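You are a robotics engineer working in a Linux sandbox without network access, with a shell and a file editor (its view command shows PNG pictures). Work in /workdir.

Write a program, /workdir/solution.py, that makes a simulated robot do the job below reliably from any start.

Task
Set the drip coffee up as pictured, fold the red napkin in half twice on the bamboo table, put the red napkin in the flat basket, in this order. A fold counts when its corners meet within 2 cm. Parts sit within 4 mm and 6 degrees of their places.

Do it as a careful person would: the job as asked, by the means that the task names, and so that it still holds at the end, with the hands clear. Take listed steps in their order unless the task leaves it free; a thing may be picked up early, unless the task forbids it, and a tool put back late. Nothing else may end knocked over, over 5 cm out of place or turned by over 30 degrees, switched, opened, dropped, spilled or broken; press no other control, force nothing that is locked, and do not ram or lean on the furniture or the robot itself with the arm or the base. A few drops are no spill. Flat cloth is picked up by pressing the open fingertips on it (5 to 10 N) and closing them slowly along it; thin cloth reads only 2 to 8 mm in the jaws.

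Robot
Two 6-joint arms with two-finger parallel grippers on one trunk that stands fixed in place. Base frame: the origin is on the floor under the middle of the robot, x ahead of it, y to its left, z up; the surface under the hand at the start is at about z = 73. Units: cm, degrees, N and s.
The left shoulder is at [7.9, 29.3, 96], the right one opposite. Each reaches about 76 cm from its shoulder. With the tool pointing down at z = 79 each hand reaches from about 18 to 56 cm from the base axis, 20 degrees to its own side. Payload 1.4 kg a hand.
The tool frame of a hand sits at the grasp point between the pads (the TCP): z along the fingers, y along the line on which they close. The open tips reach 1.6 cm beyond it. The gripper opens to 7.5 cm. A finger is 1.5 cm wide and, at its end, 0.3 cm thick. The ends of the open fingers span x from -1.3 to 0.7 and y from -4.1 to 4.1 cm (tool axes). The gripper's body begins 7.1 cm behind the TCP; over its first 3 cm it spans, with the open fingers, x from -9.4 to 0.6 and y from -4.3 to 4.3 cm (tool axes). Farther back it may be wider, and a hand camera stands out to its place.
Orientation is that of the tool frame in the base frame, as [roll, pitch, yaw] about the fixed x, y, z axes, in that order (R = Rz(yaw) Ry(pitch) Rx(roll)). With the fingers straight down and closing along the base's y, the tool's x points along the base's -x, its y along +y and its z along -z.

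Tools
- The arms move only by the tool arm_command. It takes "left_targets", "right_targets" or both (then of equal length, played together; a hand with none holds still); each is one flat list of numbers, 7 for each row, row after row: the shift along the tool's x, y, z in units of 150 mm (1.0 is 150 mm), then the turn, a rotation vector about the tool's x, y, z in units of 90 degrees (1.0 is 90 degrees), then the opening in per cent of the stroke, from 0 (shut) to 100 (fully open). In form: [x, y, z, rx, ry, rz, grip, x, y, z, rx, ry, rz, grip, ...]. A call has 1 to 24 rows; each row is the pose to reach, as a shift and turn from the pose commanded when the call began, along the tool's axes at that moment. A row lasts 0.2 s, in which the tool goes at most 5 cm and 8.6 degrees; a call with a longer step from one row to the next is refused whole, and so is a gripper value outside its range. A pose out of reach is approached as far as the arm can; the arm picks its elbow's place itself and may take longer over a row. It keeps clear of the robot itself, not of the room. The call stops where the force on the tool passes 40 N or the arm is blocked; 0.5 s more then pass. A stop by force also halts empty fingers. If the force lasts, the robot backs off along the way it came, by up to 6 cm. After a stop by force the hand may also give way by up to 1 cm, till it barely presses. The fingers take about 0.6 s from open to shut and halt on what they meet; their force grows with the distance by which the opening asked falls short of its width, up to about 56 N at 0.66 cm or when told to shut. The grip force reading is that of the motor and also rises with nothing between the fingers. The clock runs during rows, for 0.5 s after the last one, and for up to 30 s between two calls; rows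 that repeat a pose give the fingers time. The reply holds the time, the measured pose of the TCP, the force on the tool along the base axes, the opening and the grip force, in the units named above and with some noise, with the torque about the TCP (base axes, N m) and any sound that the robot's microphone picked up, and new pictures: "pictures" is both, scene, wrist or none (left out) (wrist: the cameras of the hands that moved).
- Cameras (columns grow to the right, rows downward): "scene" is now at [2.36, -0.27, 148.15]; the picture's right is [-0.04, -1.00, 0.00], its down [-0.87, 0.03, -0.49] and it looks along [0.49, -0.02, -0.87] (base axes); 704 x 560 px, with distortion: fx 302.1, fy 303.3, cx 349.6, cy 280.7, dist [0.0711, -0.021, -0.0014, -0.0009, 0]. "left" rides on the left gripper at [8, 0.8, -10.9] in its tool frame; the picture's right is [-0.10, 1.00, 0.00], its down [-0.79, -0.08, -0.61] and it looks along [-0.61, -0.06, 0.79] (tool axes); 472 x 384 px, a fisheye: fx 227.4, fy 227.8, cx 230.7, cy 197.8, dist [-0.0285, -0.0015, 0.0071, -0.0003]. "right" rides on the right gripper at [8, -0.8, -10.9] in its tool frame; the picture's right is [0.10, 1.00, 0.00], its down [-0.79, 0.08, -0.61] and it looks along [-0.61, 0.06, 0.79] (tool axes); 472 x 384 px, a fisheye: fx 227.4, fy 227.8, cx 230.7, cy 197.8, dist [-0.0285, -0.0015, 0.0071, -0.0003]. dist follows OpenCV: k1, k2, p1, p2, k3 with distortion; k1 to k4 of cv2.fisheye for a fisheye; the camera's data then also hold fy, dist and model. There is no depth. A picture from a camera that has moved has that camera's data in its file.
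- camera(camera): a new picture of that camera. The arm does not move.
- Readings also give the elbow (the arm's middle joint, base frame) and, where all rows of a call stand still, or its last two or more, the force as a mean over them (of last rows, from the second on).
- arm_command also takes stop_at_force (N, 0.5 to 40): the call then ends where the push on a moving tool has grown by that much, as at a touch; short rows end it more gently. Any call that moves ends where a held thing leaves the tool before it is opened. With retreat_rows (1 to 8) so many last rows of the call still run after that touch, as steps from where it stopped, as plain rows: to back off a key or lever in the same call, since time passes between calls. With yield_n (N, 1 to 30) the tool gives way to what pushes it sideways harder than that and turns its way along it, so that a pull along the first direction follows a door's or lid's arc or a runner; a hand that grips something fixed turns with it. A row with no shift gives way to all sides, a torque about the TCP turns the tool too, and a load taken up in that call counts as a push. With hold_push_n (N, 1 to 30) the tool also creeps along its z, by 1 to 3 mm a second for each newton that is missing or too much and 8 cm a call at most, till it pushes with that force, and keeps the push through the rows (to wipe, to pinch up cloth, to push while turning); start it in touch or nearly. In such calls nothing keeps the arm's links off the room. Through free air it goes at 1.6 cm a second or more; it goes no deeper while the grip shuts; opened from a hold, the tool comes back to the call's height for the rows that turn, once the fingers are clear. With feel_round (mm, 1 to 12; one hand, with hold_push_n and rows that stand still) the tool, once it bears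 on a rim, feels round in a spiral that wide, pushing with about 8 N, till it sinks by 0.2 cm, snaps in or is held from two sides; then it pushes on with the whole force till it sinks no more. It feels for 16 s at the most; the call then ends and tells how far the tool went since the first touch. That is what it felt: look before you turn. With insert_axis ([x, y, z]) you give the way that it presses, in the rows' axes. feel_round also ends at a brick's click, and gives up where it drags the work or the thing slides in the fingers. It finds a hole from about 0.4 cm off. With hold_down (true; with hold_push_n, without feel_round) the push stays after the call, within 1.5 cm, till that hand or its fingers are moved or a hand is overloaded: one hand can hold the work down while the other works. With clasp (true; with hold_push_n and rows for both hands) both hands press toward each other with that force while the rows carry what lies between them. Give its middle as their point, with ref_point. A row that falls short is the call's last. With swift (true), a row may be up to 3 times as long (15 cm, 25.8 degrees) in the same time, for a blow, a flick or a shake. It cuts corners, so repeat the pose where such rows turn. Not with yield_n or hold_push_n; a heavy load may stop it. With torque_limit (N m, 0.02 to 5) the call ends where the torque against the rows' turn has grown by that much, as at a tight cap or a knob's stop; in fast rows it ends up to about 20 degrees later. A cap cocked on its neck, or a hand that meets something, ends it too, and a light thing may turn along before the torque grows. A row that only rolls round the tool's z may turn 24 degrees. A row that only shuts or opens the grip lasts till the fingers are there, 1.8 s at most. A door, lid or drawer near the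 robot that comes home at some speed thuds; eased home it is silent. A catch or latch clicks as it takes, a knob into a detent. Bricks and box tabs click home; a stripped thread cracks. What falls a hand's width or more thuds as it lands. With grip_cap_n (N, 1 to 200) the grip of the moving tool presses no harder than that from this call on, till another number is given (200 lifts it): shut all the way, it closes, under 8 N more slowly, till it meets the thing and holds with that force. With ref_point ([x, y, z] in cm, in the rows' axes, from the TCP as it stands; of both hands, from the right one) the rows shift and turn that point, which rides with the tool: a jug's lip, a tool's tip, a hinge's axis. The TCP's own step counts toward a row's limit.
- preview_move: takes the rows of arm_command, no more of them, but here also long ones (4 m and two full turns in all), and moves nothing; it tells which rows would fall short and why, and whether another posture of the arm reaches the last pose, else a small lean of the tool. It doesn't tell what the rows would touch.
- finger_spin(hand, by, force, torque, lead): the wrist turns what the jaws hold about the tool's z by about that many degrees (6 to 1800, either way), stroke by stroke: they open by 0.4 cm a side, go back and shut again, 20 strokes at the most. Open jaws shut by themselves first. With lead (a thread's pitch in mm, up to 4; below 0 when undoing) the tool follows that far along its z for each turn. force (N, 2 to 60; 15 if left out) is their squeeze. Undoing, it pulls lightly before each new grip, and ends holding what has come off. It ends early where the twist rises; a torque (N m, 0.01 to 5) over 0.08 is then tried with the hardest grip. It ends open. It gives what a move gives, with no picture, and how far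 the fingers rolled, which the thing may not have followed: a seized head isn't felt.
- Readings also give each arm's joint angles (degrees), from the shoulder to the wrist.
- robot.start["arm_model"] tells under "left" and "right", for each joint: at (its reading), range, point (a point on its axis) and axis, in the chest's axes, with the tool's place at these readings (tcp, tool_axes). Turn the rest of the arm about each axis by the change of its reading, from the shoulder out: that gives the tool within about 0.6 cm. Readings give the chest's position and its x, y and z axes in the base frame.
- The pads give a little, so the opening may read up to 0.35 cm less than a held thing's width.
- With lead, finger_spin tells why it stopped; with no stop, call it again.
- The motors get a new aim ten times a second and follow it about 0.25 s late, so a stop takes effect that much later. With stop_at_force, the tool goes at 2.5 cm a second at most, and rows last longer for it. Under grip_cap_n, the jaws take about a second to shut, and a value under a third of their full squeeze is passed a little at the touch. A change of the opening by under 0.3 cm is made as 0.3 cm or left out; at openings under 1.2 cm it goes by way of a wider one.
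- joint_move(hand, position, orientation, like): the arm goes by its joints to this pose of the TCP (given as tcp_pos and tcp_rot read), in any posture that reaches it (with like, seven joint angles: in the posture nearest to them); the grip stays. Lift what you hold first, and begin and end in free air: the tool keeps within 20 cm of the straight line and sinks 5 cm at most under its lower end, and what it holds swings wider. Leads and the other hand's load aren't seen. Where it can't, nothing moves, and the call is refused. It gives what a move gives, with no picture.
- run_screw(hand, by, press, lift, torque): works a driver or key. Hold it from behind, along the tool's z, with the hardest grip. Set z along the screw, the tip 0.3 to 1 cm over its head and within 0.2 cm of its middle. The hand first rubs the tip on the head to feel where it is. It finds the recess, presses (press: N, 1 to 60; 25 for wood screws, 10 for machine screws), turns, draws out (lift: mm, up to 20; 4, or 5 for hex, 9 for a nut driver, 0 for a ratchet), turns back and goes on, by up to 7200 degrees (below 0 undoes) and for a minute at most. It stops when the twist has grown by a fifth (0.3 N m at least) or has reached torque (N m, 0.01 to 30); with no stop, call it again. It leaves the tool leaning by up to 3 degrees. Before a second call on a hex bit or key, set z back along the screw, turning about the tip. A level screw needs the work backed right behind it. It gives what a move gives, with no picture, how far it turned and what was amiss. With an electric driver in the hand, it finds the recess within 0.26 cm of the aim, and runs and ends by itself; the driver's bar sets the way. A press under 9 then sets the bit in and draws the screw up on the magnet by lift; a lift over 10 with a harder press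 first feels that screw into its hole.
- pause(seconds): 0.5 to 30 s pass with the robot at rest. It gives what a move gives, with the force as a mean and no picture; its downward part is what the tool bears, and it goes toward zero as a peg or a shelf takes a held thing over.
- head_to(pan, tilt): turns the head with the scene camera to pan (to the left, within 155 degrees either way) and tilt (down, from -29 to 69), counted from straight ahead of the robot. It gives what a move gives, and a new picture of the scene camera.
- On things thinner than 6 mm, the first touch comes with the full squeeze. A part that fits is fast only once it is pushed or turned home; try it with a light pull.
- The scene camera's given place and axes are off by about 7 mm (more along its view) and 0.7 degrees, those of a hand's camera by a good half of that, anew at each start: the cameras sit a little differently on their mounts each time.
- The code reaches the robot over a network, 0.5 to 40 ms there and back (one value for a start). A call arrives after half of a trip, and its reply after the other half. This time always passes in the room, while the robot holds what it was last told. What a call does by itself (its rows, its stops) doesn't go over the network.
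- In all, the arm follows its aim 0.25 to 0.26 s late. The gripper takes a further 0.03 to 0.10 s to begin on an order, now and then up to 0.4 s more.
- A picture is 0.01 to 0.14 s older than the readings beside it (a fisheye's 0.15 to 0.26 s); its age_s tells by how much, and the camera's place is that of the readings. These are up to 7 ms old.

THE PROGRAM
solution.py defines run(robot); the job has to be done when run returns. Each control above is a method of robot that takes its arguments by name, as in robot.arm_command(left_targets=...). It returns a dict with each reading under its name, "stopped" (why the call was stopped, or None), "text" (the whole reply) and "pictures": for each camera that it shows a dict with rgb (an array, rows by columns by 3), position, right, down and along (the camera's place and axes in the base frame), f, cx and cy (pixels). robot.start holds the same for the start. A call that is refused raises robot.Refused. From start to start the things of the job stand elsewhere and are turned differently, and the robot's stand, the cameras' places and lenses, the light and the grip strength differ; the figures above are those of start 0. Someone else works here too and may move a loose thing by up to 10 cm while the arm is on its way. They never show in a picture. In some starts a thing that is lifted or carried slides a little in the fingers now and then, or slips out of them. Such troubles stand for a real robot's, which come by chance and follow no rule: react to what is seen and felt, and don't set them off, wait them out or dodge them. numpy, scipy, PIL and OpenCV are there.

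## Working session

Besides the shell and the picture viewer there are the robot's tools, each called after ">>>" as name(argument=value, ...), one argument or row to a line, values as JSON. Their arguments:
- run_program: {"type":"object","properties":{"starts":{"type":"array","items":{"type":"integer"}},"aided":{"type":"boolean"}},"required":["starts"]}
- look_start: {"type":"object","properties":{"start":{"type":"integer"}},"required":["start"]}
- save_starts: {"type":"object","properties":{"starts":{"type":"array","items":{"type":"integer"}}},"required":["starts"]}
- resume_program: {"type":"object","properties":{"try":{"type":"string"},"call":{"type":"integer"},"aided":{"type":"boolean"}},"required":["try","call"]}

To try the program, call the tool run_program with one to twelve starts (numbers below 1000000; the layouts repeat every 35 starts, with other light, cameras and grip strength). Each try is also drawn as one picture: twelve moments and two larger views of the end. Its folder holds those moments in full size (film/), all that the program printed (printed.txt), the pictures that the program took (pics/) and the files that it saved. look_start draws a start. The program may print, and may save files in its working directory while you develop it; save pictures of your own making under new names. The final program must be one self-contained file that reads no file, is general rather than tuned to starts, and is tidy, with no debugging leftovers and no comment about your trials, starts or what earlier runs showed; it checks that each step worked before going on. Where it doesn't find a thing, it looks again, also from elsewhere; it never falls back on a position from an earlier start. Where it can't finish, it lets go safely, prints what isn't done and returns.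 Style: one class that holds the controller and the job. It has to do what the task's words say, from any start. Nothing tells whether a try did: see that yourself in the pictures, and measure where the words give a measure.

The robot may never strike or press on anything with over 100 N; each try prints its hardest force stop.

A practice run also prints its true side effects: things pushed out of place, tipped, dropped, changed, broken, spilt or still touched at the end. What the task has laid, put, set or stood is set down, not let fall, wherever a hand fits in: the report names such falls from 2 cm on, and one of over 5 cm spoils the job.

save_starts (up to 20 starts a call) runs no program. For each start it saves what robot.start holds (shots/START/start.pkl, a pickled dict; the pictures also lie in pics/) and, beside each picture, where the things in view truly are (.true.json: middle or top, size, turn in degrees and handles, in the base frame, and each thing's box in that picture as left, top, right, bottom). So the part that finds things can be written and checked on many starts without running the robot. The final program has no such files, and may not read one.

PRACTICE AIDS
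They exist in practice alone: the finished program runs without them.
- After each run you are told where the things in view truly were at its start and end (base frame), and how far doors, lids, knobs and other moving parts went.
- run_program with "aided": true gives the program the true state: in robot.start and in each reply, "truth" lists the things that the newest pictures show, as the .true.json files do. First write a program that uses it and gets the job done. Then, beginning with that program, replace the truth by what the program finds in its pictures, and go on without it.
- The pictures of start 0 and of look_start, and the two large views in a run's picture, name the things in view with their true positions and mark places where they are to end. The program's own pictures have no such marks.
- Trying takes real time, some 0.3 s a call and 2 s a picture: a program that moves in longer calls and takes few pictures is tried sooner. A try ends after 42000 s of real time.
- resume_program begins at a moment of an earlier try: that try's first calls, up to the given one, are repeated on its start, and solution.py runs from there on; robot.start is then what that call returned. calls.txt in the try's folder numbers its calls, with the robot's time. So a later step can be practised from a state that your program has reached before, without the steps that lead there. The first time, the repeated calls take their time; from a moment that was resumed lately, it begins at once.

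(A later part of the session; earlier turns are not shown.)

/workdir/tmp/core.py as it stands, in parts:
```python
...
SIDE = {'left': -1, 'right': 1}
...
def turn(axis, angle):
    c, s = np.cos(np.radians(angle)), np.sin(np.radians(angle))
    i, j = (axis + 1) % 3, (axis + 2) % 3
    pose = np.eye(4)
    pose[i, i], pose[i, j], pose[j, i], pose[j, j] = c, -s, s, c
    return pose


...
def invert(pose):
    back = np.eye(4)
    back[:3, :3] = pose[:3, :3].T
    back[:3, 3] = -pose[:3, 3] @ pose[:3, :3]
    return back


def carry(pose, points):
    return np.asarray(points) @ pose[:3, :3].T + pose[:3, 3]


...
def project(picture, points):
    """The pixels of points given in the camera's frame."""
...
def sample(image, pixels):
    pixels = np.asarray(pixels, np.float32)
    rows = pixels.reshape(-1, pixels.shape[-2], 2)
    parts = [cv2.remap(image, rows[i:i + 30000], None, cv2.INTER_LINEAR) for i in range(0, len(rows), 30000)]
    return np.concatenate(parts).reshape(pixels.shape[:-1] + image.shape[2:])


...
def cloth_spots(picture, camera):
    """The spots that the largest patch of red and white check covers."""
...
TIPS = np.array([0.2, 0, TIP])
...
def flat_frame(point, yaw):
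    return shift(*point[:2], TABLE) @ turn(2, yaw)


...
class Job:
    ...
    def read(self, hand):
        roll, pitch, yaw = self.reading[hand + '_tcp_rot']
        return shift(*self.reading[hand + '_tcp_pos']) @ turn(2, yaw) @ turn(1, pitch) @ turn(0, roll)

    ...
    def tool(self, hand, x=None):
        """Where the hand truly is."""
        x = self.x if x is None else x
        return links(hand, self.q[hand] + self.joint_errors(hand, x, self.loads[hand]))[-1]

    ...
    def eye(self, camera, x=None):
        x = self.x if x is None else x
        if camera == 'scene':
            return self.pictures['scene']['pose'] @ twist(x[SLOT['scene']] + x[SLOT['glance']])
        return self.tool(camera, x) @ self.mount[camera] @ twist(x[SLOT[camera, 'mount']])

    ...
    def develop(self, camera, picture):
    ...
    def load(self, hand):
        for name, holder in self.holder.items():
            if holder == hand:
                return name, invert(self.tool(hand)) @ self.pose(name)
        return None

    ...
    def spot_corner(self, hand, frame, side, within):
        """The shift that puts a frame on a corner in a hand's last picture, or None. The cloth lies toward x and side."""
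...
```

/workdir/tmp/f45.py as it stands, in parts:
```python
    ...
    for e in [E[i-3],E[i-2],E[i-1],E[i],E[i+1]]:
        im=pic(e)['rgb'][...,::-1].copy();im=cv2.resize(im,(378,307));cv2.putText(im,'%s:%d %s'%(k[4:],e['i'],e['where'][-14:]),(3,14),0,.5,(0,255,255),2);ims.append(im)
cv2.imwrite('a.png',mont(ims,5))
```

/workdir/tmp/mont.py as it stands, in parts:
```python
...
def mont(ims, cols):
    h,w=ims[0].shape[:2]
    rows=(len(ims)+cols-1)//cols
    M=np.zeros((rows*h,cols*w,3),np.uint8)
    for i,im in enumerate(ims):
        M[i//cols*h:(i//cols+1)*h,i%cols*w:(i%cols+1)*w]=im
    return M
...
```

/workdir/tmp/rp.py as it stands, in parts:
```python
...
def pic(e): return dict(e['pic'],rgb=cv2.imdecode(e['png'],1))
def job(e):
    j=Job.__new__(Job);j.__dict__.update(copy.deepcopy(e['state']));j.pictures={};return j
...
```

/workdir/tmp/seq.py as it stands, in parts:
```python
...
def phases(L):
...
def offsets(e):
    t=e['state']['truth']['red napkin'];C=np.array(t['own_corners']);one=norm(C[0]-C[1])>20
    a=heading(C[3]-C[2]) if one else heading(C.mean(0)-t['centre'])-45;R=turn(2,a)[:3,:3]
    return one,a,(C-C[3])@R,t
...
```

```bash
cd /workdir/tmp; cat > f47.py <<'E'
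# f47.py RUN..: dataset of fold 1 (hand vs seen corner before release, tilts, outcome) -> f47.pkl
from seq import *
import re
D=[]
for run in sys.argv[1:]:
  for d in sorted(glob.glob('/workdir/runs/'+run+'_*')):
    L=load(d.split('/')[-1]);P=phases(L);F1=[e for t,e in P if t=='F1'];F=[e for t,e in P if t in('F2','pre') and not offsets(e)[0]]
    if not F1: continue
    _,a,C1,_=offsets(F1[0]);R=turn(2,a)[:3,:3];o=open(d+'/out.txt').read()
    r=dict(run=run,k=int(d.split('start')[1]),a=a,F1=C1,F2=offsets(F[-1])[2] if F else None,var=o.split('\n')[0])
    for h,c in(('left',3),('right',2)):
        E=[e for e in L if 'first_fold' in e['where'] and e['cam']==h];i=max(n for n,e in enumerate(E) if e['where'].endswith('open_toward'))
        p=max(n for n,e in enumerate(E) if e['where'].endswith('pressed'))
        e=E[i-2];j=job(e);j.develop(h,pic(e));C=np.array(e['state']['truth']['red napkin']['own_corners'])
        s=j.spot_corner(h,flat_frame(C[c],a-90),SIDE[h],4)
        e2=E[i];j2=job(e2);tip=carry(j2.tool(h),TIPS);C2=np.array(E[i-1]['state']['truth']['red napkin']['own_corners'])
        m=re.findall(r'@ pressed %s obs \d+ miss \[(.*?)\]'%h[0],o.split('obs%d '%(E[p]['i']+2))[0])
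        r[h]=dict(tip=None if s is None else (tip-C[c]-s)@R,tp=E[p]['state']['tilts'][h],tr=e2['state']['tilts'][h],moved=(C2[c]-C[c])@R,held=(C2[3-c]-C2[c])@R,
                  miss=np.array(m[-1].split(),float),gap=job(E[i-1]).reading[h+'_finger_gap'],z=tip[2]-73,F=np.array(job(E[i-1]).reading[h+'_force']))
    D.append(r)
pickle.dump(D,open('f47.pkl','wb'))
E
python3 f47.py 046 047 048 049; cat > g1.py <<'E'
import pickle,numpy as np
np.set_printoptions(precision=2,suppress=True,linewidth=170)
D=pickle.load(open('f47.pkl','rb'))
for h in('left','right'):
  print(h)
  for r in sorted(D,key=lambda r:r[h]['tr'][0]):
    x=r[h]
    if x['tip'] is None: continue
    res=r['F1'][0] if h=='left' else r['F1'][1]-r['F1'][2]
    fin=None if r['F2'] is None else r['F2'][0] if h=='left' else r['F2'][1]-r['F2'][2]
    print(r['run'],'%4d'%r['k'],'sw%4.0f dl%3.0f'%(x['tr'][0]-x['tp'][0],x['tr'][1]-x['tp'][1]),'tip %4.1f,%4.1f z%.1f'%(*x['tip'][:2],x['z']),'miss %4.1f,%4.1f'%tuple(x['miss']),'gap %.2f'%x['gap'],'res-tip %4.1f,%4.1f'%tuple((res-x['tip'])[:2]),'' if fin is None else 'fin-tip %4.1f,%4.1f'%tuple((fin-x['tip'])[:2]))
E
python3 g1.py
```

```text
left
047 1039 sw -25 dl 21 tip -2.1,-3.1 z1.7 miss  0.2,-0.1 gap 0.17 res-tip  2.5, 2.1 fin-tip  2.0, 3.6
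049 1116 sw -24 dl 20 tip -2.2,-2.9 z1.9 miss -0.0, 0.2 gap 0.17 res-tip  2.6, 2.5 fin-tip  2.0, 5.0
047 1020 sw -24 dl 21 tip -1.3,-2.6 z1.2 miss -0.0, 0.1 gap 0.18 res-tip  1.9, 1.2 fin-tip  1.6, 2.4
046  985 sw -21 dl 18 tip -1.0,-2.2 z2.0 miss -0.0, 0.1 gap 0.19 res-tip  1.2, 2.2 fin-tip  0.9, 3.7
047 1031 sw -21 dl 18 tip -3.0,-2.2 z1.2 miss -0.0, 0.0 gap 0.18 res-tip  2.7, 1.4 fin-tip  2.8, 3.4
049 1094 sw -21 dl 12 tip -3.0,-3.3 z1.5 miss -0.0, 0.1 gap 0.18 res-tip  2.2, 2.8 fin-tip  2.0, 4.6
046  997 sw -21 dl 17 tip -1.5,-2.3 z1.8 miss  0.1, 0.2 gap 0.18 res-tip  1.6, 1.7 fin-tip  1.5, 2.8
049 1090 sw -21 dl 19 tip -1.3,-2.8 z1.5 miss -0.0, 0.0 gap 0.17 res-tip  1.2, 2.0 fin-tip  1.2, 3.1
049 1101 sw -21 dl 18 tip -1.6,-2.9 z1.4 miss -0.0,-0.1 gap 0.19 res-tip  2.1, 2.2 fin-tip  2.2, 3.5
047 1042 sw -20 dl 19 tip -2.5,-1.8 z1.5 miss  0.1, 0.1 gap 0.21 res-tip  2.4, 1.8 
046 1004 sw -20 dl 18 tip -2.1,-2.5 z1.6 miss  0.2, 0.1 gap 0.18 res-tip  2.7, 1.5 fin-tip  2.7, 3.8
046  989 sw -20 dl 13 tip -1.8,-2.6 z1.5 miss -0.1, 0.1 gap 0.18 res-tip  2.0, 2.2 fin-tip  2.0, 3.0
047 1024 sw -19 dl 16 tip -2.9,-2.1 z1.9 miss  0.1,-0.1 gap 0.17 res-tip  2.3, 1.5 fin-tip  2.4, 3.6
048  864 sw -18 dl 13 tip -2.6,-3.4 z1.5 miss  0.0, 0.0 gap 0.19 res-tip  1.9, 3.7 fin-tip  2.2, 4.8
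046  996 sw -17 dl 15 tip -1.9,-2.4 z1.4 miss -0.1, 0.0 gap 0.18 res-tip  2.7, 0.8 fin-tip  2.0, 3.5
047 1032 sw -16 dl 13 tip -2.3,-1.8 z1.5 miss  0.1,-0.0 gap 0.19 res-tip  2.1, 1.9 fin-tip  1.8, 3.0
049 1105 sw -14 dl  4 tip -2.0,-2.8 z1.9 miss -0.1, 0.0 gap 0.21 res-tip  2.2, 1.5 fin-tip  2.7, 2.2
047 1022 sw -14 dl  4 tip -2.9,-1.8 z1.4 miss -0.0,-0.1 gap 0.18 res-tip  2.8, 1.9 
048  846 sw -15 dl 10 tip -2.3,-2.6 z1.3 miss  0.2, 0.0 gap 0.22 res-tip  3.2, 1.1 fin-tip  3.3, 2.2
048 1051 sw -12 dl 11 tip -1.8,-2.7 z1.6 miss  0.1,-0.1 gap 0.18 res-tip  2.2, 1.0 fin-tip  2.5, 1.5
049 1097 sw -12 dl  7 tip -1.8,-2.7 z1.6 miss -0.1,-0.0 gap 0.19 res-tip  2.4, 0.9 fin-tip  2.8, 2.5
046  981 sw -11 dl  8 tip -1.6,-2.4 z1.5 miss  0.1, 0.1 gap 0.18 res-tip  2.2, 1.6 fin-tip  1.9, 3.8
046  982 sw -11 dl -9 tip -3.0,-2.3 z1.7 miss  0.0,-0.1 gap 0.18 res-tip  2.3,-0.2 fin-tip  2.3, 0.7
046 1001 sw -11 dl  7 tip -1.6,-2.3 z1.5 miss -0.1,-0.0 gap 0.18 res-tip  2.1, 1.6 fin-tip  2.2, 2.5
049 1108 sw  -4 dl  8 tip -2.1,-2.8 z1.5 miss  0.0,-0.1 gap 0.19 res-tip  2.7, 1.4 fin-tip  3.0, 2.4
047 1016 sw -10 dl  7 tip -2.3,-1.9 z1.5 miss  0.0, 0.0 gap 0.18 res-tip  1.7, 2.0 fin-tip  2.0, 3.3
048 1083 sw -10 dl  9 tip -1.8,-2.7 z1.4 miss  0.0,-0.1 gap 0.18 res-tip  2.3, 0.9 fin-tip  2.1, 2.4
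046  987 sw -10 dl  8 tip -1.6,-2.4 z2.3 miss  0.1,-0.2 gap 0.20 res-tip  2.0, 1.7 fin-tip  2.1, 2.8
049 1113 sw  -9 dl 11 tip -2.3,-2.5 z1.7 miss  0.1,-0.2 gap 0.19 res-tip  3.0, 0.4 fin-tip  3.3, 1.3
048 1061 sw  -9 dl  6 tip -1.2,-2.6 z1.9 miss -0.1,-0.0 gap 0.20 res-tip  4.6, 1.9 fin-tip  3.4,-0.8
048 1063 sw  -9 dl  9 tip -1.6,-2.8 z1.8 miss -0.0, 0.0 gap 0.21 res-tip  2.2, 1.6 fin-tip  2.2, 2.7
048 1078 sw  -9 dl 10 tip -1.8,-2.7 z1.6 miss -0.1,-0.1 gap 0.21 res-tip  2.2, 1.9 fin-tip  2.0, 2.8
046  986 sw  -8 dl 10 tip -1.4,-2.3 z2.1 miss -0.1, 0.1 gap 0.19 res-tip  2.5, 1.2 fin-tip  1.9, 3.1
047 1040 sw  -9 dl 12 tip -2.3,-3.0 z1.4 miss -0.0,-0.2 gap 0.18 res-tip  2.8, 1.6 fin-tip  2.7, 2.6
046 1003 sw  -6 dl  7 tip -1.8,-2.6 z1.4 miss -0.1, 0.0 gap 0.18 res-tip  2.7, 2.0 fin-tip  2.2, 3.8
048 1053 sw  -8 dl  5 tip -2.2,-2.7 z1.5 miss  0.1,-0.1 gap 0.18 res-tip  2.5, 1.5 fin-tip  2.4, 2.6
049 1085 sw  -8 dl  5 tip -1.9,-2.9 z1.8 miss -0.0,-0.2 gap 0.20 res-tip  2.5, 1.3 fin-tip  2.2, 3.3
048 1060 sw  -7 dl  7 tip -2.4,-2.8 z1.6 miss -0.1,-0.1 gap 0.19 res-tip  2.7, 2.2 fin-tip  2.5, 3.1
046  992 sw  -7 dl  7 tip -1.9,-2.4 z1.7 miss -0.1, 0.1 gap 0.20 res-tip  3.0, 1.2 fin-tip  1.3, 5.8
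049 1118 sw  -6 dl  8 tip -1.8,-2.8 z1.5 miss -0.1, 0.0 gap 0.19 res-tip  2.3, 1.9 fin-tip  2.3, 2.9
047 1021 sw  -5 dl  6 tip -2.9,-1.8 z1.7 miss  0.1,-0.2 gap 0.19 res-tip  2.9, 1.6 fin-tip  2.9, 3.0
049 1087 sw  -5 dl  2 tip -2.6,-2.6 z1.7 miss  0.0,-0.2 gap 0.20 res-tip  3.0, 1.7 fin-tip  2.9, 3.7
047 1038 sw  -3 dl  4 tip -2.9,-1.8 z1.6 miss -0.1, 0.1 gap 0.17 res-tip  2.2, 2.3 fin-tip  1.8, 4.9
049 1092 sw  -5 dl  9 tip -1.8,-2.8 z1.9 miss  0.0,-0.1 gap 0.17 res-tip  2.5, 1.5 fin-tip  2.6, 2.6
048 1070 sw  -3 dl  1 tip -2.1,-3.0 z1.8 miss -0.0,-0.1 gap 0.16 res-tip  1.4, 1.7 fin-tip  1.5, 2.3
048 1076 sw  -3 dl  4 tip -1.9,-2.7 z1.6 miss -0.0,-0.1 gap 0.19 res-tip  2.6, 0.5 fin-tip  2.7, 2.3
048 1058 sw   1 dl  4 tip -1.7,-2.7 z2.0 miss  0.1,-0.1 gap 0.18 res-tip  2.1, 1.4 
right
049 1108 sw  -2 dl  5 tip  2.0,-1.7 z1.9 miss -0.1,-0.0 gap 0.19 res-tip -0.4, 2.3 fin-tip -1.4, 2.8
047 1032 sw   0 dl  8 tip  0.5,-2.0 z2.2 miss  0.0, 0.0 gap 0.16 res-tip -0.6, 1.2 fin-tip  0.4, 0.9
048 1070 sw   0 dl  0 tip  2.4,-2.1 z2.7 miss -0.0,-0.1 gap 0.20 res-tip -3.3,-1.0 fin-tip -0.3,-0.9
046 1001 sw   1 dl  4 tip  2.1,-1.6 z2.2 miss -0.0, 0.0 gap 0.14 res-tip -1.1, 1.7 fin-tip -1.0, 2.1
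047 1022 sw   5 dl-10 tip  1.2,-2.1 z2.1 miss -0.1, 0.1 gap 0.18 res-tip -1.3, 1.6 
048 1058 sw   1 dl -5 tip  2.1,-2.0 z2.2 miss  0.0,-0.1 gap 0.20 res-tip -1.1, 1.5 
047 1038 sw   5 dl -5 tip  1.2,-2.2 z1.9 miss -0.1,-0.1 gap 0.17 res-tip -1.6, 1.6 fin-tip  1.0, 2.3
048 1076 sw   2 dl  3 tip  2.2,-2.0 z2.3 miss -0.1, 0.1 gap 0.19 res-tip -0.8, 1.5 fin-tip -1.3, 1.6
049 1092 sw   2 dl -5 tip  2.0,-1.6 z2.2 miss  0.2,-0.0 gap 0.20 res-tip -1.1, 1.3 fin-tip -1.7, 1.4
046  982 sw   3 dl -7 tip  2.9,-2.5 z2.3 miss  0.1,-0.1 gap 0.18 res-tip -2.8, 4.3 fin-tip -2.4, 5.0
047 1040 sw   4 dl 12 tip  1.7,-2.5 z2.0 miss  0.1, 0.1 gap 0.18 res-tip -1.0, 1.8 fin-tip -0.5, 1.4
047 1016 sw   4 dl  1 tip  0.8,-2.1 z2.2 miss -0.1, 0.0 gap 0.16 res-tip -0.8, 1.2 fin-tip -0.9, 0.6
047 1021 sw   4 dl -3 tip  1.3,-2.1 z2.1 miss -0.1,-0.1 gap 0.19 res-tip -1.1, 1.8 fin-tip  1.4, 1.2
046 1003 sw   4 dl -2 tip  2.0,-1.7 z2.2 miss  0.1,-0.1 gap 0.16 res-tip -1.0, 1.9 fin-tip -1.6, 2.8
046  987 sw  15 dl  2 tip  2.0,-1.8 z2.0 miss  0.1,-0.1 gap 0.20 res-tip -1.3, 1.5 fin-tip -1.6, 1.1
048 1051 sw   5 dl  8 tip  1.8,-2.2 z2.2 miss -0.1,-0.1 gap 0.17 res-tip -0.6, 1.4 fin-tip -1.8, 0.9
046  981 sw   6 dl  4 tip  1.8,-1.9 z1.9 miss  0.1,-0.1 gap 0.16 res-tip -0.8, 1.9 fin-tip -1.7, 2.6
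046  992 sw   5 dl  5 tip  2.6,-1.8 z2.3 miss -0.0,-0.0 gap 0.18 res-tip -1.2, 2.3 fin-tip -0.9, 2.6
049 1118 sw   5 dl  1 tip  1.7,-1.7 z2.2 miss -0.0,-0.1 gap 0.19 res-tip -0.9, 1.7 fin-tip -1.3, 2.4
048  864 sw   6 dl 10 tip  2.6,-2.0 z2.2 miss -0.1,-0.0 gap 0.22 res-tip -3.0, 1.0 fin-tip -1.5, 0.9
046  996 sw   7 dl 13 tip  2.3,-1.7 z2.2 miss  0.0, 0.1 gap 0.18 res-tip -0.8, 2.2 fin-tip  7.8, 6.1
049 1097 sw   7 dl  6 tip  1.9,-1.7 z1.9 miss -0.1, 0.1 gap 0.19 res-tip -1.0, 1.3 fin-tip -1.7, 0.6
047 1042 sw   7 dl 14 tip  0.9,-2.1 z2.1 miss -0.1,-0.1 gap 0.18 res-tip -0.8, 1.9 
048 1053 sw   7 dl  3 tip  1.9,-2.3 z2.2 miss -0.0,-0.0 gap 0.18 res-tip -1.3, 1.2 fin-tip -1.4, 1.4
048  846 sw   7 dl -2 tip  2.4,-2.0 z2.1 miss -0.0,-0.1 gap 0.20 res-tip -1.0, 2.4 fin-tip -1.5, 2.3
046  986 sw   8 dl -1 tip  2.2,-1.8 z2.2 miss -0.1, 0.0 gap 0.17 res-tip -0.7, 2.5 fin-tip -1.1, 2.0
046  989 sw   8 dl  8 tip  2.1,-1.8 z2.2 miss  0.2, 0.0 gap 0.16 res-tip -1.7, 1.6 fin-tip -0.9, 1.3
047 1024 sw   9 dl 11 tip  1.1,-2.3 z1.8 miss  0.0,-0.0 gap 0.15 res-tip -1.4, 1.6 fin-tip  0.2, 1.7
046 1004 sw   9 dl 11 tip  2.8,-1.9 z2.2 miss -0.1, 0.1 gap 0.18 res-tip -1.7, 2.8 fin-tip  9.7,10.6
046  985 sw  10 dl 14 tip  2.0,-1.8 z2.2 miss -0.1,-0.1 gap 0.17 res-tip -1.5, 2.1 fin-tip  0.8, 3.0
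049 1094 sw  10 dl 10 tip  1.9,-1.7 z2.1 miss -0.0,-0.2 gap 0.18 res-tip -2.3, 0.6 fin-tip -0.2,-0.4
048 1083 sw  11 dl  5 tip  2.0,-2.1 z2.2 miss -0.1,-0.1 gap 0.18 res-tip -1.3, 1.5 fin-tip -1.6, 1.5
049 1101 sw  11 dl 15 tip  2.1,-1.5 z2.2 miss  0.0, 0.0 gap 0.19 res-tip -1.0, 1.9 fin-tip -1.2, 2.1
047 1039 sw  12 dl 11 tip  2.0,-2.2 z2.2 miss -0.0, 0.0 gap 0.17 res-tip -1.4, 2.0 fin-tip -0.2, 1.0
046  997 sw  12 dl 12 tip  2.1,-1.8 z2.2 miss -0.2,-0.0 gap 0.18 res-tip -1.7, 1.3 fin-tip -1.7, 2.0
047 1031 sw  12 dl 11 tip  1.1,-1.9 z2.2 miss -0.0, 0.2 gap 0.17 res-tip -1.0, 2.0 fin-tip -0.2, 1.5
049 1090 sw  13 dl 17 tip  2.0,-2.2 z1.9 miss  0.0, 0.1 gap 0.20 res-tip -1.8, 1.0 fin-tip -1.5, 1.1
049 1105 sw  13 dl -3 tip  2.5,-1.5 z2.3 miss  0.0,-0.1 gap 0.18 res-tip -0.9, 1.2 fin-tip -2.9, 1.9
049 1087 sw  13 dl -0 tip  2.5,-2.0 z2.0 miss -0.0, 0.1 gap 0.20 res-tip -1.9, 2.3 fin-tip -2.6, 3.1
049 1116 sw  14 dl 11 tip  2.3,-1.8 z2.2 miss  0.1,-0.0 gap 0.19 res-tip -1.4, 2.7 fin-tip  0.7, 0.9
047 1020 sw  15 dl 13 tip  2.1,-2.4 z2.3 miss -0.1, 0.2 gap 0.15 res-tip -1.2, 2.1 fin-tip -0.9, 2.4
048 1061 sw  15 dl -1 tip  1.9,-2.0 z1.9 miss  0.1,-0.0 gap 0.16 res-tip  0.8, 2.5 fin-tip  0.0, 1.8
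048 1060 sw  15 dl  4 tip  2.2,-2.1 z2.3 miss  0.1,-0.2 gap 0.19 res-tip -1.8, 1.5 fin-tip -2.2, 1.9
048 1063 sw  22 dl 11 tip  2.2,-1.9 z2.6 miss  0.1, 0.1 gap 0.18 res-tip -1.2, 1.7 fin-tip -1.1, 1.0
049 1113 sw  27 dl  9 tip  2.7,-1.3 z2.3 miss -0.1, 0.1 gap 0.18 res-tip -0.5, 1.5 fin-tip  8.5, 8.6
048 1078 sw  25 dl 11 tip  1.7,-2.4 z2.2 miss -0.0, 0.1 gap 0.17 res-tip -1.1, 1.7 fin-tip -1.1, 1.8
049 1085 sw  28 dl  2 tip  1.9,-1.8 z2.1 miss  0.0,-0.1 gap 0.17 res-tip -0.9, 1.5 fin-tip  9.7, 8.7
```

```bash
cd /workdir/runs; for r in 049_start1094 048_start864 049_start1090; do echo $r; awk '/first_fold>lead/{f=1} f{print} /open_toward/{if(f&&++n==2)exit}' $r/out.txt | grep -v NAP | grep -v '  obs' | tail -26 | cut -c1-200; done
```

```text
049_start1094
#132 t295 w1525 first_fold>lead l 24 [ 49.02  19.72 104.14] lag [-0.26 -0.88 -0.12] F [0.1, -1.2, 0.5] gap 0.16 57.5 
#132 t295 w1525 first_fold>lead r 24 [ 46.01  -6.48 104.39] lag [-0.07  1.06  0.21] F [-0.6, 1.8, -0.3] gap 0.2 35.2 
#134 t303 w1620 first_fold>lead l 27 [ 65.12  17.39 103.59] lag [-0.74 -0.32 -0.31] F [-0.5, -2.0, -0.3] gap 0.18 57.8 
#134 t303 w1620 first_fold>lead r 27 [ 39.95  11.73 104.51] lag [ 0.92 -0.08  0.42] F [1.9, -0.1, -1.1] gap 0.18 35.3 
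#136 t311 w1708 first_fold>lead l 28 [68.56 -1.22 84.12] lag [-0.48 -0.35 -0.5 ] F [0.9, -1.1, 0.7] gap 0.18 57.7 
#136 t311 w1708 first_fold>lead r 28 [43.56 -6.27 85.83] lag [0.99 0.32 0.49] F [2.1, 0.4, 0.8] gap 0.18 34.7 
    hem l 6 from [68.49 15.63] by None
    hem r 6 from [38.65 10.37] by [ 0.52 -1.77  0.  ]
#137 t314 w1745 first_fold>lead l 9 [68.12  1.99 80.53] lag [-0.24 -0.22 -0.11] F [-0.9, 0.0, -0.2] gap 0.18 58.4 
#137 t314 w1745 first_fold>lead r 9 [42.97 -1.91 81.23] lag [ 0.4  -0.03  0.23] F [0.8, -0.3, 0.5] gap 0.18 35.0 
    hem l 6 from [69.02 13.86] by [-2.23 -1.07  0.  ]
    hem r 3.0 from [39.18  8.6 ] by [-0.21  0.08  0.  ]
#138 t318 w1791 first_fold>lead l 11 [65.01  5.32 76.91] lag [ 0.06 -0.15  0.08] F [-0.4, -0.4, 0.0] gap 0.18 58.2 
#138 t318 w1791 first_fold>lead r 11 [41.25  3.42 78.04] lag [0.17 0.03 0.4 ] F [0.3, -0.6, 0.3] gap 0.18 34.7 
    hem l 3.0 from [66.78 12.8 ] by [-1.23  0.28  0.  ]
    hem r 1.5 from [38.97  8.68] by [-0.06  0.3   0.  ]
#139 t320 w1826 first_fold>lead l 7 [63.91  9.14 76.1 ] lag [-0.02 -0.14 -0.27] F [-1.0, -0.1, -0.3] gap 0.18 58.2 
#139 t320 w1826 first_fold>lead r 7 [40.56  6.53 76.67] lag [ 0.05 -0.03  0.25] F [-0.1, -0.7, 0.2] gap 0.18 34.5 
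#140 t321 w1839 first_fold>lead l 1 [63.92  9.17 76.26] lag [-0.01 -0.18 -0.11] F [4.4, -1.8, -0.6] gap 0.18 57.9 
#140 t321 w1839 first_fold>lead r 1 [40.57  6.57 76.69] lag [ 0.06 -0.02  0.26] F [-0.8, -1.1, 0.4] gap 0.18 35.1 
#141 t323 w1856 first_fold>open_toward l 5 [63.68 10.13 75.91] lag [-0.13 -0.11 -0.52] F [1.7, -0.1, 0.5] gap 2.98 0.1 
#141 t323 w1856 first_fold>open_toward r 5 [40.5   7.37 76.59] lag [ 0.12 -0.08  0.16] F [0.3, -0.8, 0.4] gap 2.98 0.1 
048_start864
#154 t337 w1625 first_fold>lead l 24 [ 51.01  26.28 104.09] lag [-0.29 -0.74 -0.16] F [-0.6, -1.0, -1.2] gap 0.19 50.4 
#154 t337 w1625 first_fold>lead r 24 [ 47.67   0.06 104.35] lag [-0.03  0.95  0.2 ] F [0.7, 2.2, -0.1] gap 0.22 31.9 
#156 t345 w1744 first_fold>lead l 26 [ 64.31  18.44 103.52] lag [-0.9  -0.28 -0.43] F [-1.9, -0.7, 0.2] gap 0.19 50.8 
#156 t345 w1744 first_fold>lead r 26 [ 39.66  12.71 104.47] lag [ 1.13 -0.22  0.29] F [1.6, 0.0, -1.0] gap 0.22 31.8 
#158 t353 w1861 first_fold>lead l 28 [67.47 -0.46 84.04] lag [-0.85 -0.41 -0.64] F [-1.9, 1.0, 0.7] gap 0.19 51.0 
#158 t353 w1861 first_fold>lead r 28 [42.84 -4.87 85.69] lag [1.08 0.47 0.41] F [1.8, 1.0, 0.0] gap 0.22 31.3 
    hem l 6 from [67.89 16.63] by None
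    hem r 6 from [38.05 11.37] by [-1.04 -2.16  0.  ]
#159 t356 w1904 first_fold>lead l 8 [65.8   2.49 80.71] lag [-0.38 -0.26 -0.05] F [-1.6, 1.1, 0.8] gap 0.19 50.9 
#159 t356 w1904 first_fold>lead r 8 [41.21 -1.48 81.48] lag [0.52 0.13 0.38] F [1.0, 0.5, -0.6] gap 0.22 31.6 
    hem l 6 from [66.85 14.47] by [-1.17  0.22  0.  ]
    hem r 3.0 from [37.01  9.21] by [-0.18  0.26  0.  ]
#160 t359 w1949 first_fold>lead l 10 [63.78  6.85 77.81] lag [-0.15 -0.22  0.19] F [-0.4, 0.8, -0.2] gap 0.19 50.8 
#160 t359 w1949 first_fold>lead r 10 [39.59  3.86 78.01] lag [0.25 0.07 0.31] F [0.0, -0.3, 0.4] gap 0.22 31.0 
    hem l 3.0 from [65.68 14.69] by [-0.17 -0.74  0.  ]
    hem r 1.5 from [36.84  9.47] by [-0.1   0.12  0.  ]
#161 t362 w1991 first_fold>lead l 7 [63.37  9.31 76.56] lag [-0.37 -0.28 -0.01] F [-0.4, -0.1, 0.5] gap 0.19 51.0 
#161 t362 w1991 first_fold>lead r 7 [38.93  6.87 76.86] lag [ 0.28 -0.02  0.37] F [-0.3, 0.2, -0.3] gap 0.22 31.6 
#162 t363 w2011 first_fold>lead l 1 [63.05  9.99 76.31] lag [-0.19 -0.17 -0.13] F [-3.9, 1.8, 1.3] gap 0.19 51.2 
#162 t363 w2011 first_fold>lead r 1 [39.11  7.03 76.66] lag [0.02 0.03 0.17] F [-1.5, -1.6, 0.3] gap 0.22 31.8 
#163 t364 w2033 first_fold>open_toward l 5 [62.97 11.08 75.99] lag [-0.11 -0.04 -0.38] F [0.2, -0.5, -0.6] gap 3.01 0.2 
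#163 t364 w2033 first_fold>open_toward r 5 [39.11  7.74 76.6 ] lag [ 0.1  -0.01  0.17] F [-1.3, -1.6, -0.6] gap 3.04 0.0 
049_start1090
#169 t377 w2010 first_fold>lead l 24 [ 51.54  26.65 103.96] lag [-0.18 -0.48 -0.3 ] F [0.6, 0.2, -0.6] gap 0.17 53.6 
#169 t377 w2010 first_fold>lead r 24 [ 50.32  -0.49 103.83] lag [-0.02  0.51 -0.24] F [1.4, 1.3, 0.2] gap 0.2 33.1 
#171 t385 w2115 first_fold>lead l 27 [ 66.25  19.68 103.7 ] lag [-0.35  0.01 -0.15] F [-1.5, -0.4, 0.4] gap 0.17 53.7 
#171 t385 w2115 first_fold>lead r 27 [ 40.52  13.53 103.79] lag [ 0.45 -0.17  0.02] F [-0.8, -1.3, -0.4] gap 0.2 32.9 
#173 t393 w2204 first_fold>lead l 28 [69.51  1.04 84.48] lag [-0.33  0.01 -0.16] F [-0.6, 0.0, -0.4] gap 0.17 54.0 
#173 t393 w2204 first_fold>lead r 28 [44.12 -4.03 85.35] lag [ 0.49  0.17 -0.04] F [0.5, 0.5, 0.0] gap 0.2 33.1 
    hem l 6 from [69.49 17.63] by None
    hem r 6 from [39.65 12.37] by [ 0.51 -0.14  0.  ]
#174 t396 w2243 first_fold>lead l 9 [69.09  6.53 80.28] lag [0.05 0.01 0.34] F [-1.5, 0.8, -0.3] gap 0.17 53.6 
#174 t396 w2243 first_fold>lead r 9 [44.15  1.58 81.33] lag [ 0.13 -0.12  0.29] F [-0.1, 0.2, -1.1] gap 0.2 33.0 
    hem l 6 from [70.   17.49] by [-2.06 -1.    0.  ]
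    hem r 3.0 from [40.16 12.23] by [-0.08  0.02  0.  ]
#175 t400 w2285 first_fold>lead l 11 [66.97  9.85 77.45] lag [ 0.01 -0.06 -0.13] F [0.7, -0.5, 0.6] gap 0.17 54.3 
#175 t400 w2285 first_fold>lead r 11 [42.72  6.61 77.85] lag [ 0.13 -0.01  0.34] F [1.0, 0.3, 1.2] gap 0.2 32.9 
    hem l 3.0 from [67.95 16.49] by [0.96 0.55 0.  ]
    hem r 1.5 from [40.08 12.25] by [-0.03 -0.13  0.  ]
#176 t402 w2318 first_fold>lead l 7 [67.09 13.19 76.64] lag [-0.02 -0.11  0.29] F [-0.9, 0.0, -0.1] gap 0.17 53.6 
#176 t402 w2318 first_fold>lead r 7 [41.92  9.84 76.67] lag [0.07 0.01 0.25] F [-0.2, -0.7, 1.0] gap 0.2 32.8 
#177 t403 w2333 first_fold>lead l 1 [67.12 13.29 76.5 ] lag [ 0.01 -0.11  0.17] F [0.8, -0.3, -1.2] gap 0.17 54.0 
#177 t403 w2333 first_fold>lead r 1 [41.94  9.87 76.68] lag [0.07 0.16 0.3 ] F [-0.4, -0.8, 1.2] gap 0.2 33.2 
#178 t404 w2342 first_fold>align>nudge r 1 [41.87  9.71 76.41] lag [0.19 0.03 0.32] F [-0.8, -1.0, 0.1] gap 0.2 32.8 
#179 t406 w2365 first_fold>open_toward l 5 [66.88 14.14 75.99] lag [-0.11 -0.12 -0.44] F [2.7, -0.7, -1.1] gap 2.99 0.0 
#179 t406 w2365 first_fold>open_toward r 5 [41.71 10.39 76.24] lag [ 0.07 -0.07  0.14] F [-1.1, -0.3, 0.8] gap 2.99 0.0 
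```

```bash
cd /workdir/tmp; cat > f48.py <<'E'
# f48.py hand run_start...: fold-1 corner tracking, seen from above (mask), found corner (red), true corners (cyan), tips (yellow)
from seq import *
ims=[];hand=sys.argv[1]
for k in sys.argv[2:]:
    L=load(k.replace('_','_start'));E=[e for e in L if 'first_fold' in e['where'] and e['cam']==hand];i=max(n for n,e in enumerate(E) if e['where'].endswith('open_toward'))
    P=phases(L);a=offsets([e for t,e in P if t=='F1'][0])[1];c=3 if hand=='left' else 2
    for e in E[i-4:i]:
        j=job(e);p=j.develop(hand,pic(e));eye=j.eye(hand);C=np.array(e['state']['truth']['red napkin']['own_corners'])
        fr=flat_frame(C[c],a-90);s=j.spot_corner(hand,fr,SIDE[hand],5)
        g=np.dstack(np.meshgrid(np.arange(12,-6,-.05),np.arange(9,-9,-.05),.2,indexing='ij'));W=carry(fr,g);px=project(p,carry(invert(eye),W)).astype('f4')
        im=cv2.remap(p['rgb'][...,::-1].copy(),px[...,0],px[...,1],1);im[sample(p['clear'],px)<.9]//=3
        uv=lambda q:tuple(int(v) for v in ((9-carry(invert(fr),q)[1])*20,(12-carry(invert(fr),q)[0])*20))
        for q in cloth_spots(p,eye)[::3]: cv2.circle(im,uv(q),0,(0,255,0),-1)
        cv2.circle(im,uv(C[c]),4,(255,255,0),1);cv2.circle(im,uv(carry(j.tool(hand),TIPS)),4,(0,255,255),-1)
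        if s is not None: cv2.circle(im,uv(fr[:3,3]+s),5,(0,0,255),2)
        cv2.putText(im,'%s:%d %s'%(k[4:],e['i'],'' if s is None else s[:2]),(3,14),0,.5,(255,0,0),2);ims.append(im)
cv2.imwrite('a.png',mont(ims,4))
E
python3 f48.py left 049_1094 049_1090 048_864 049_1116
```

```text
(no output)
```

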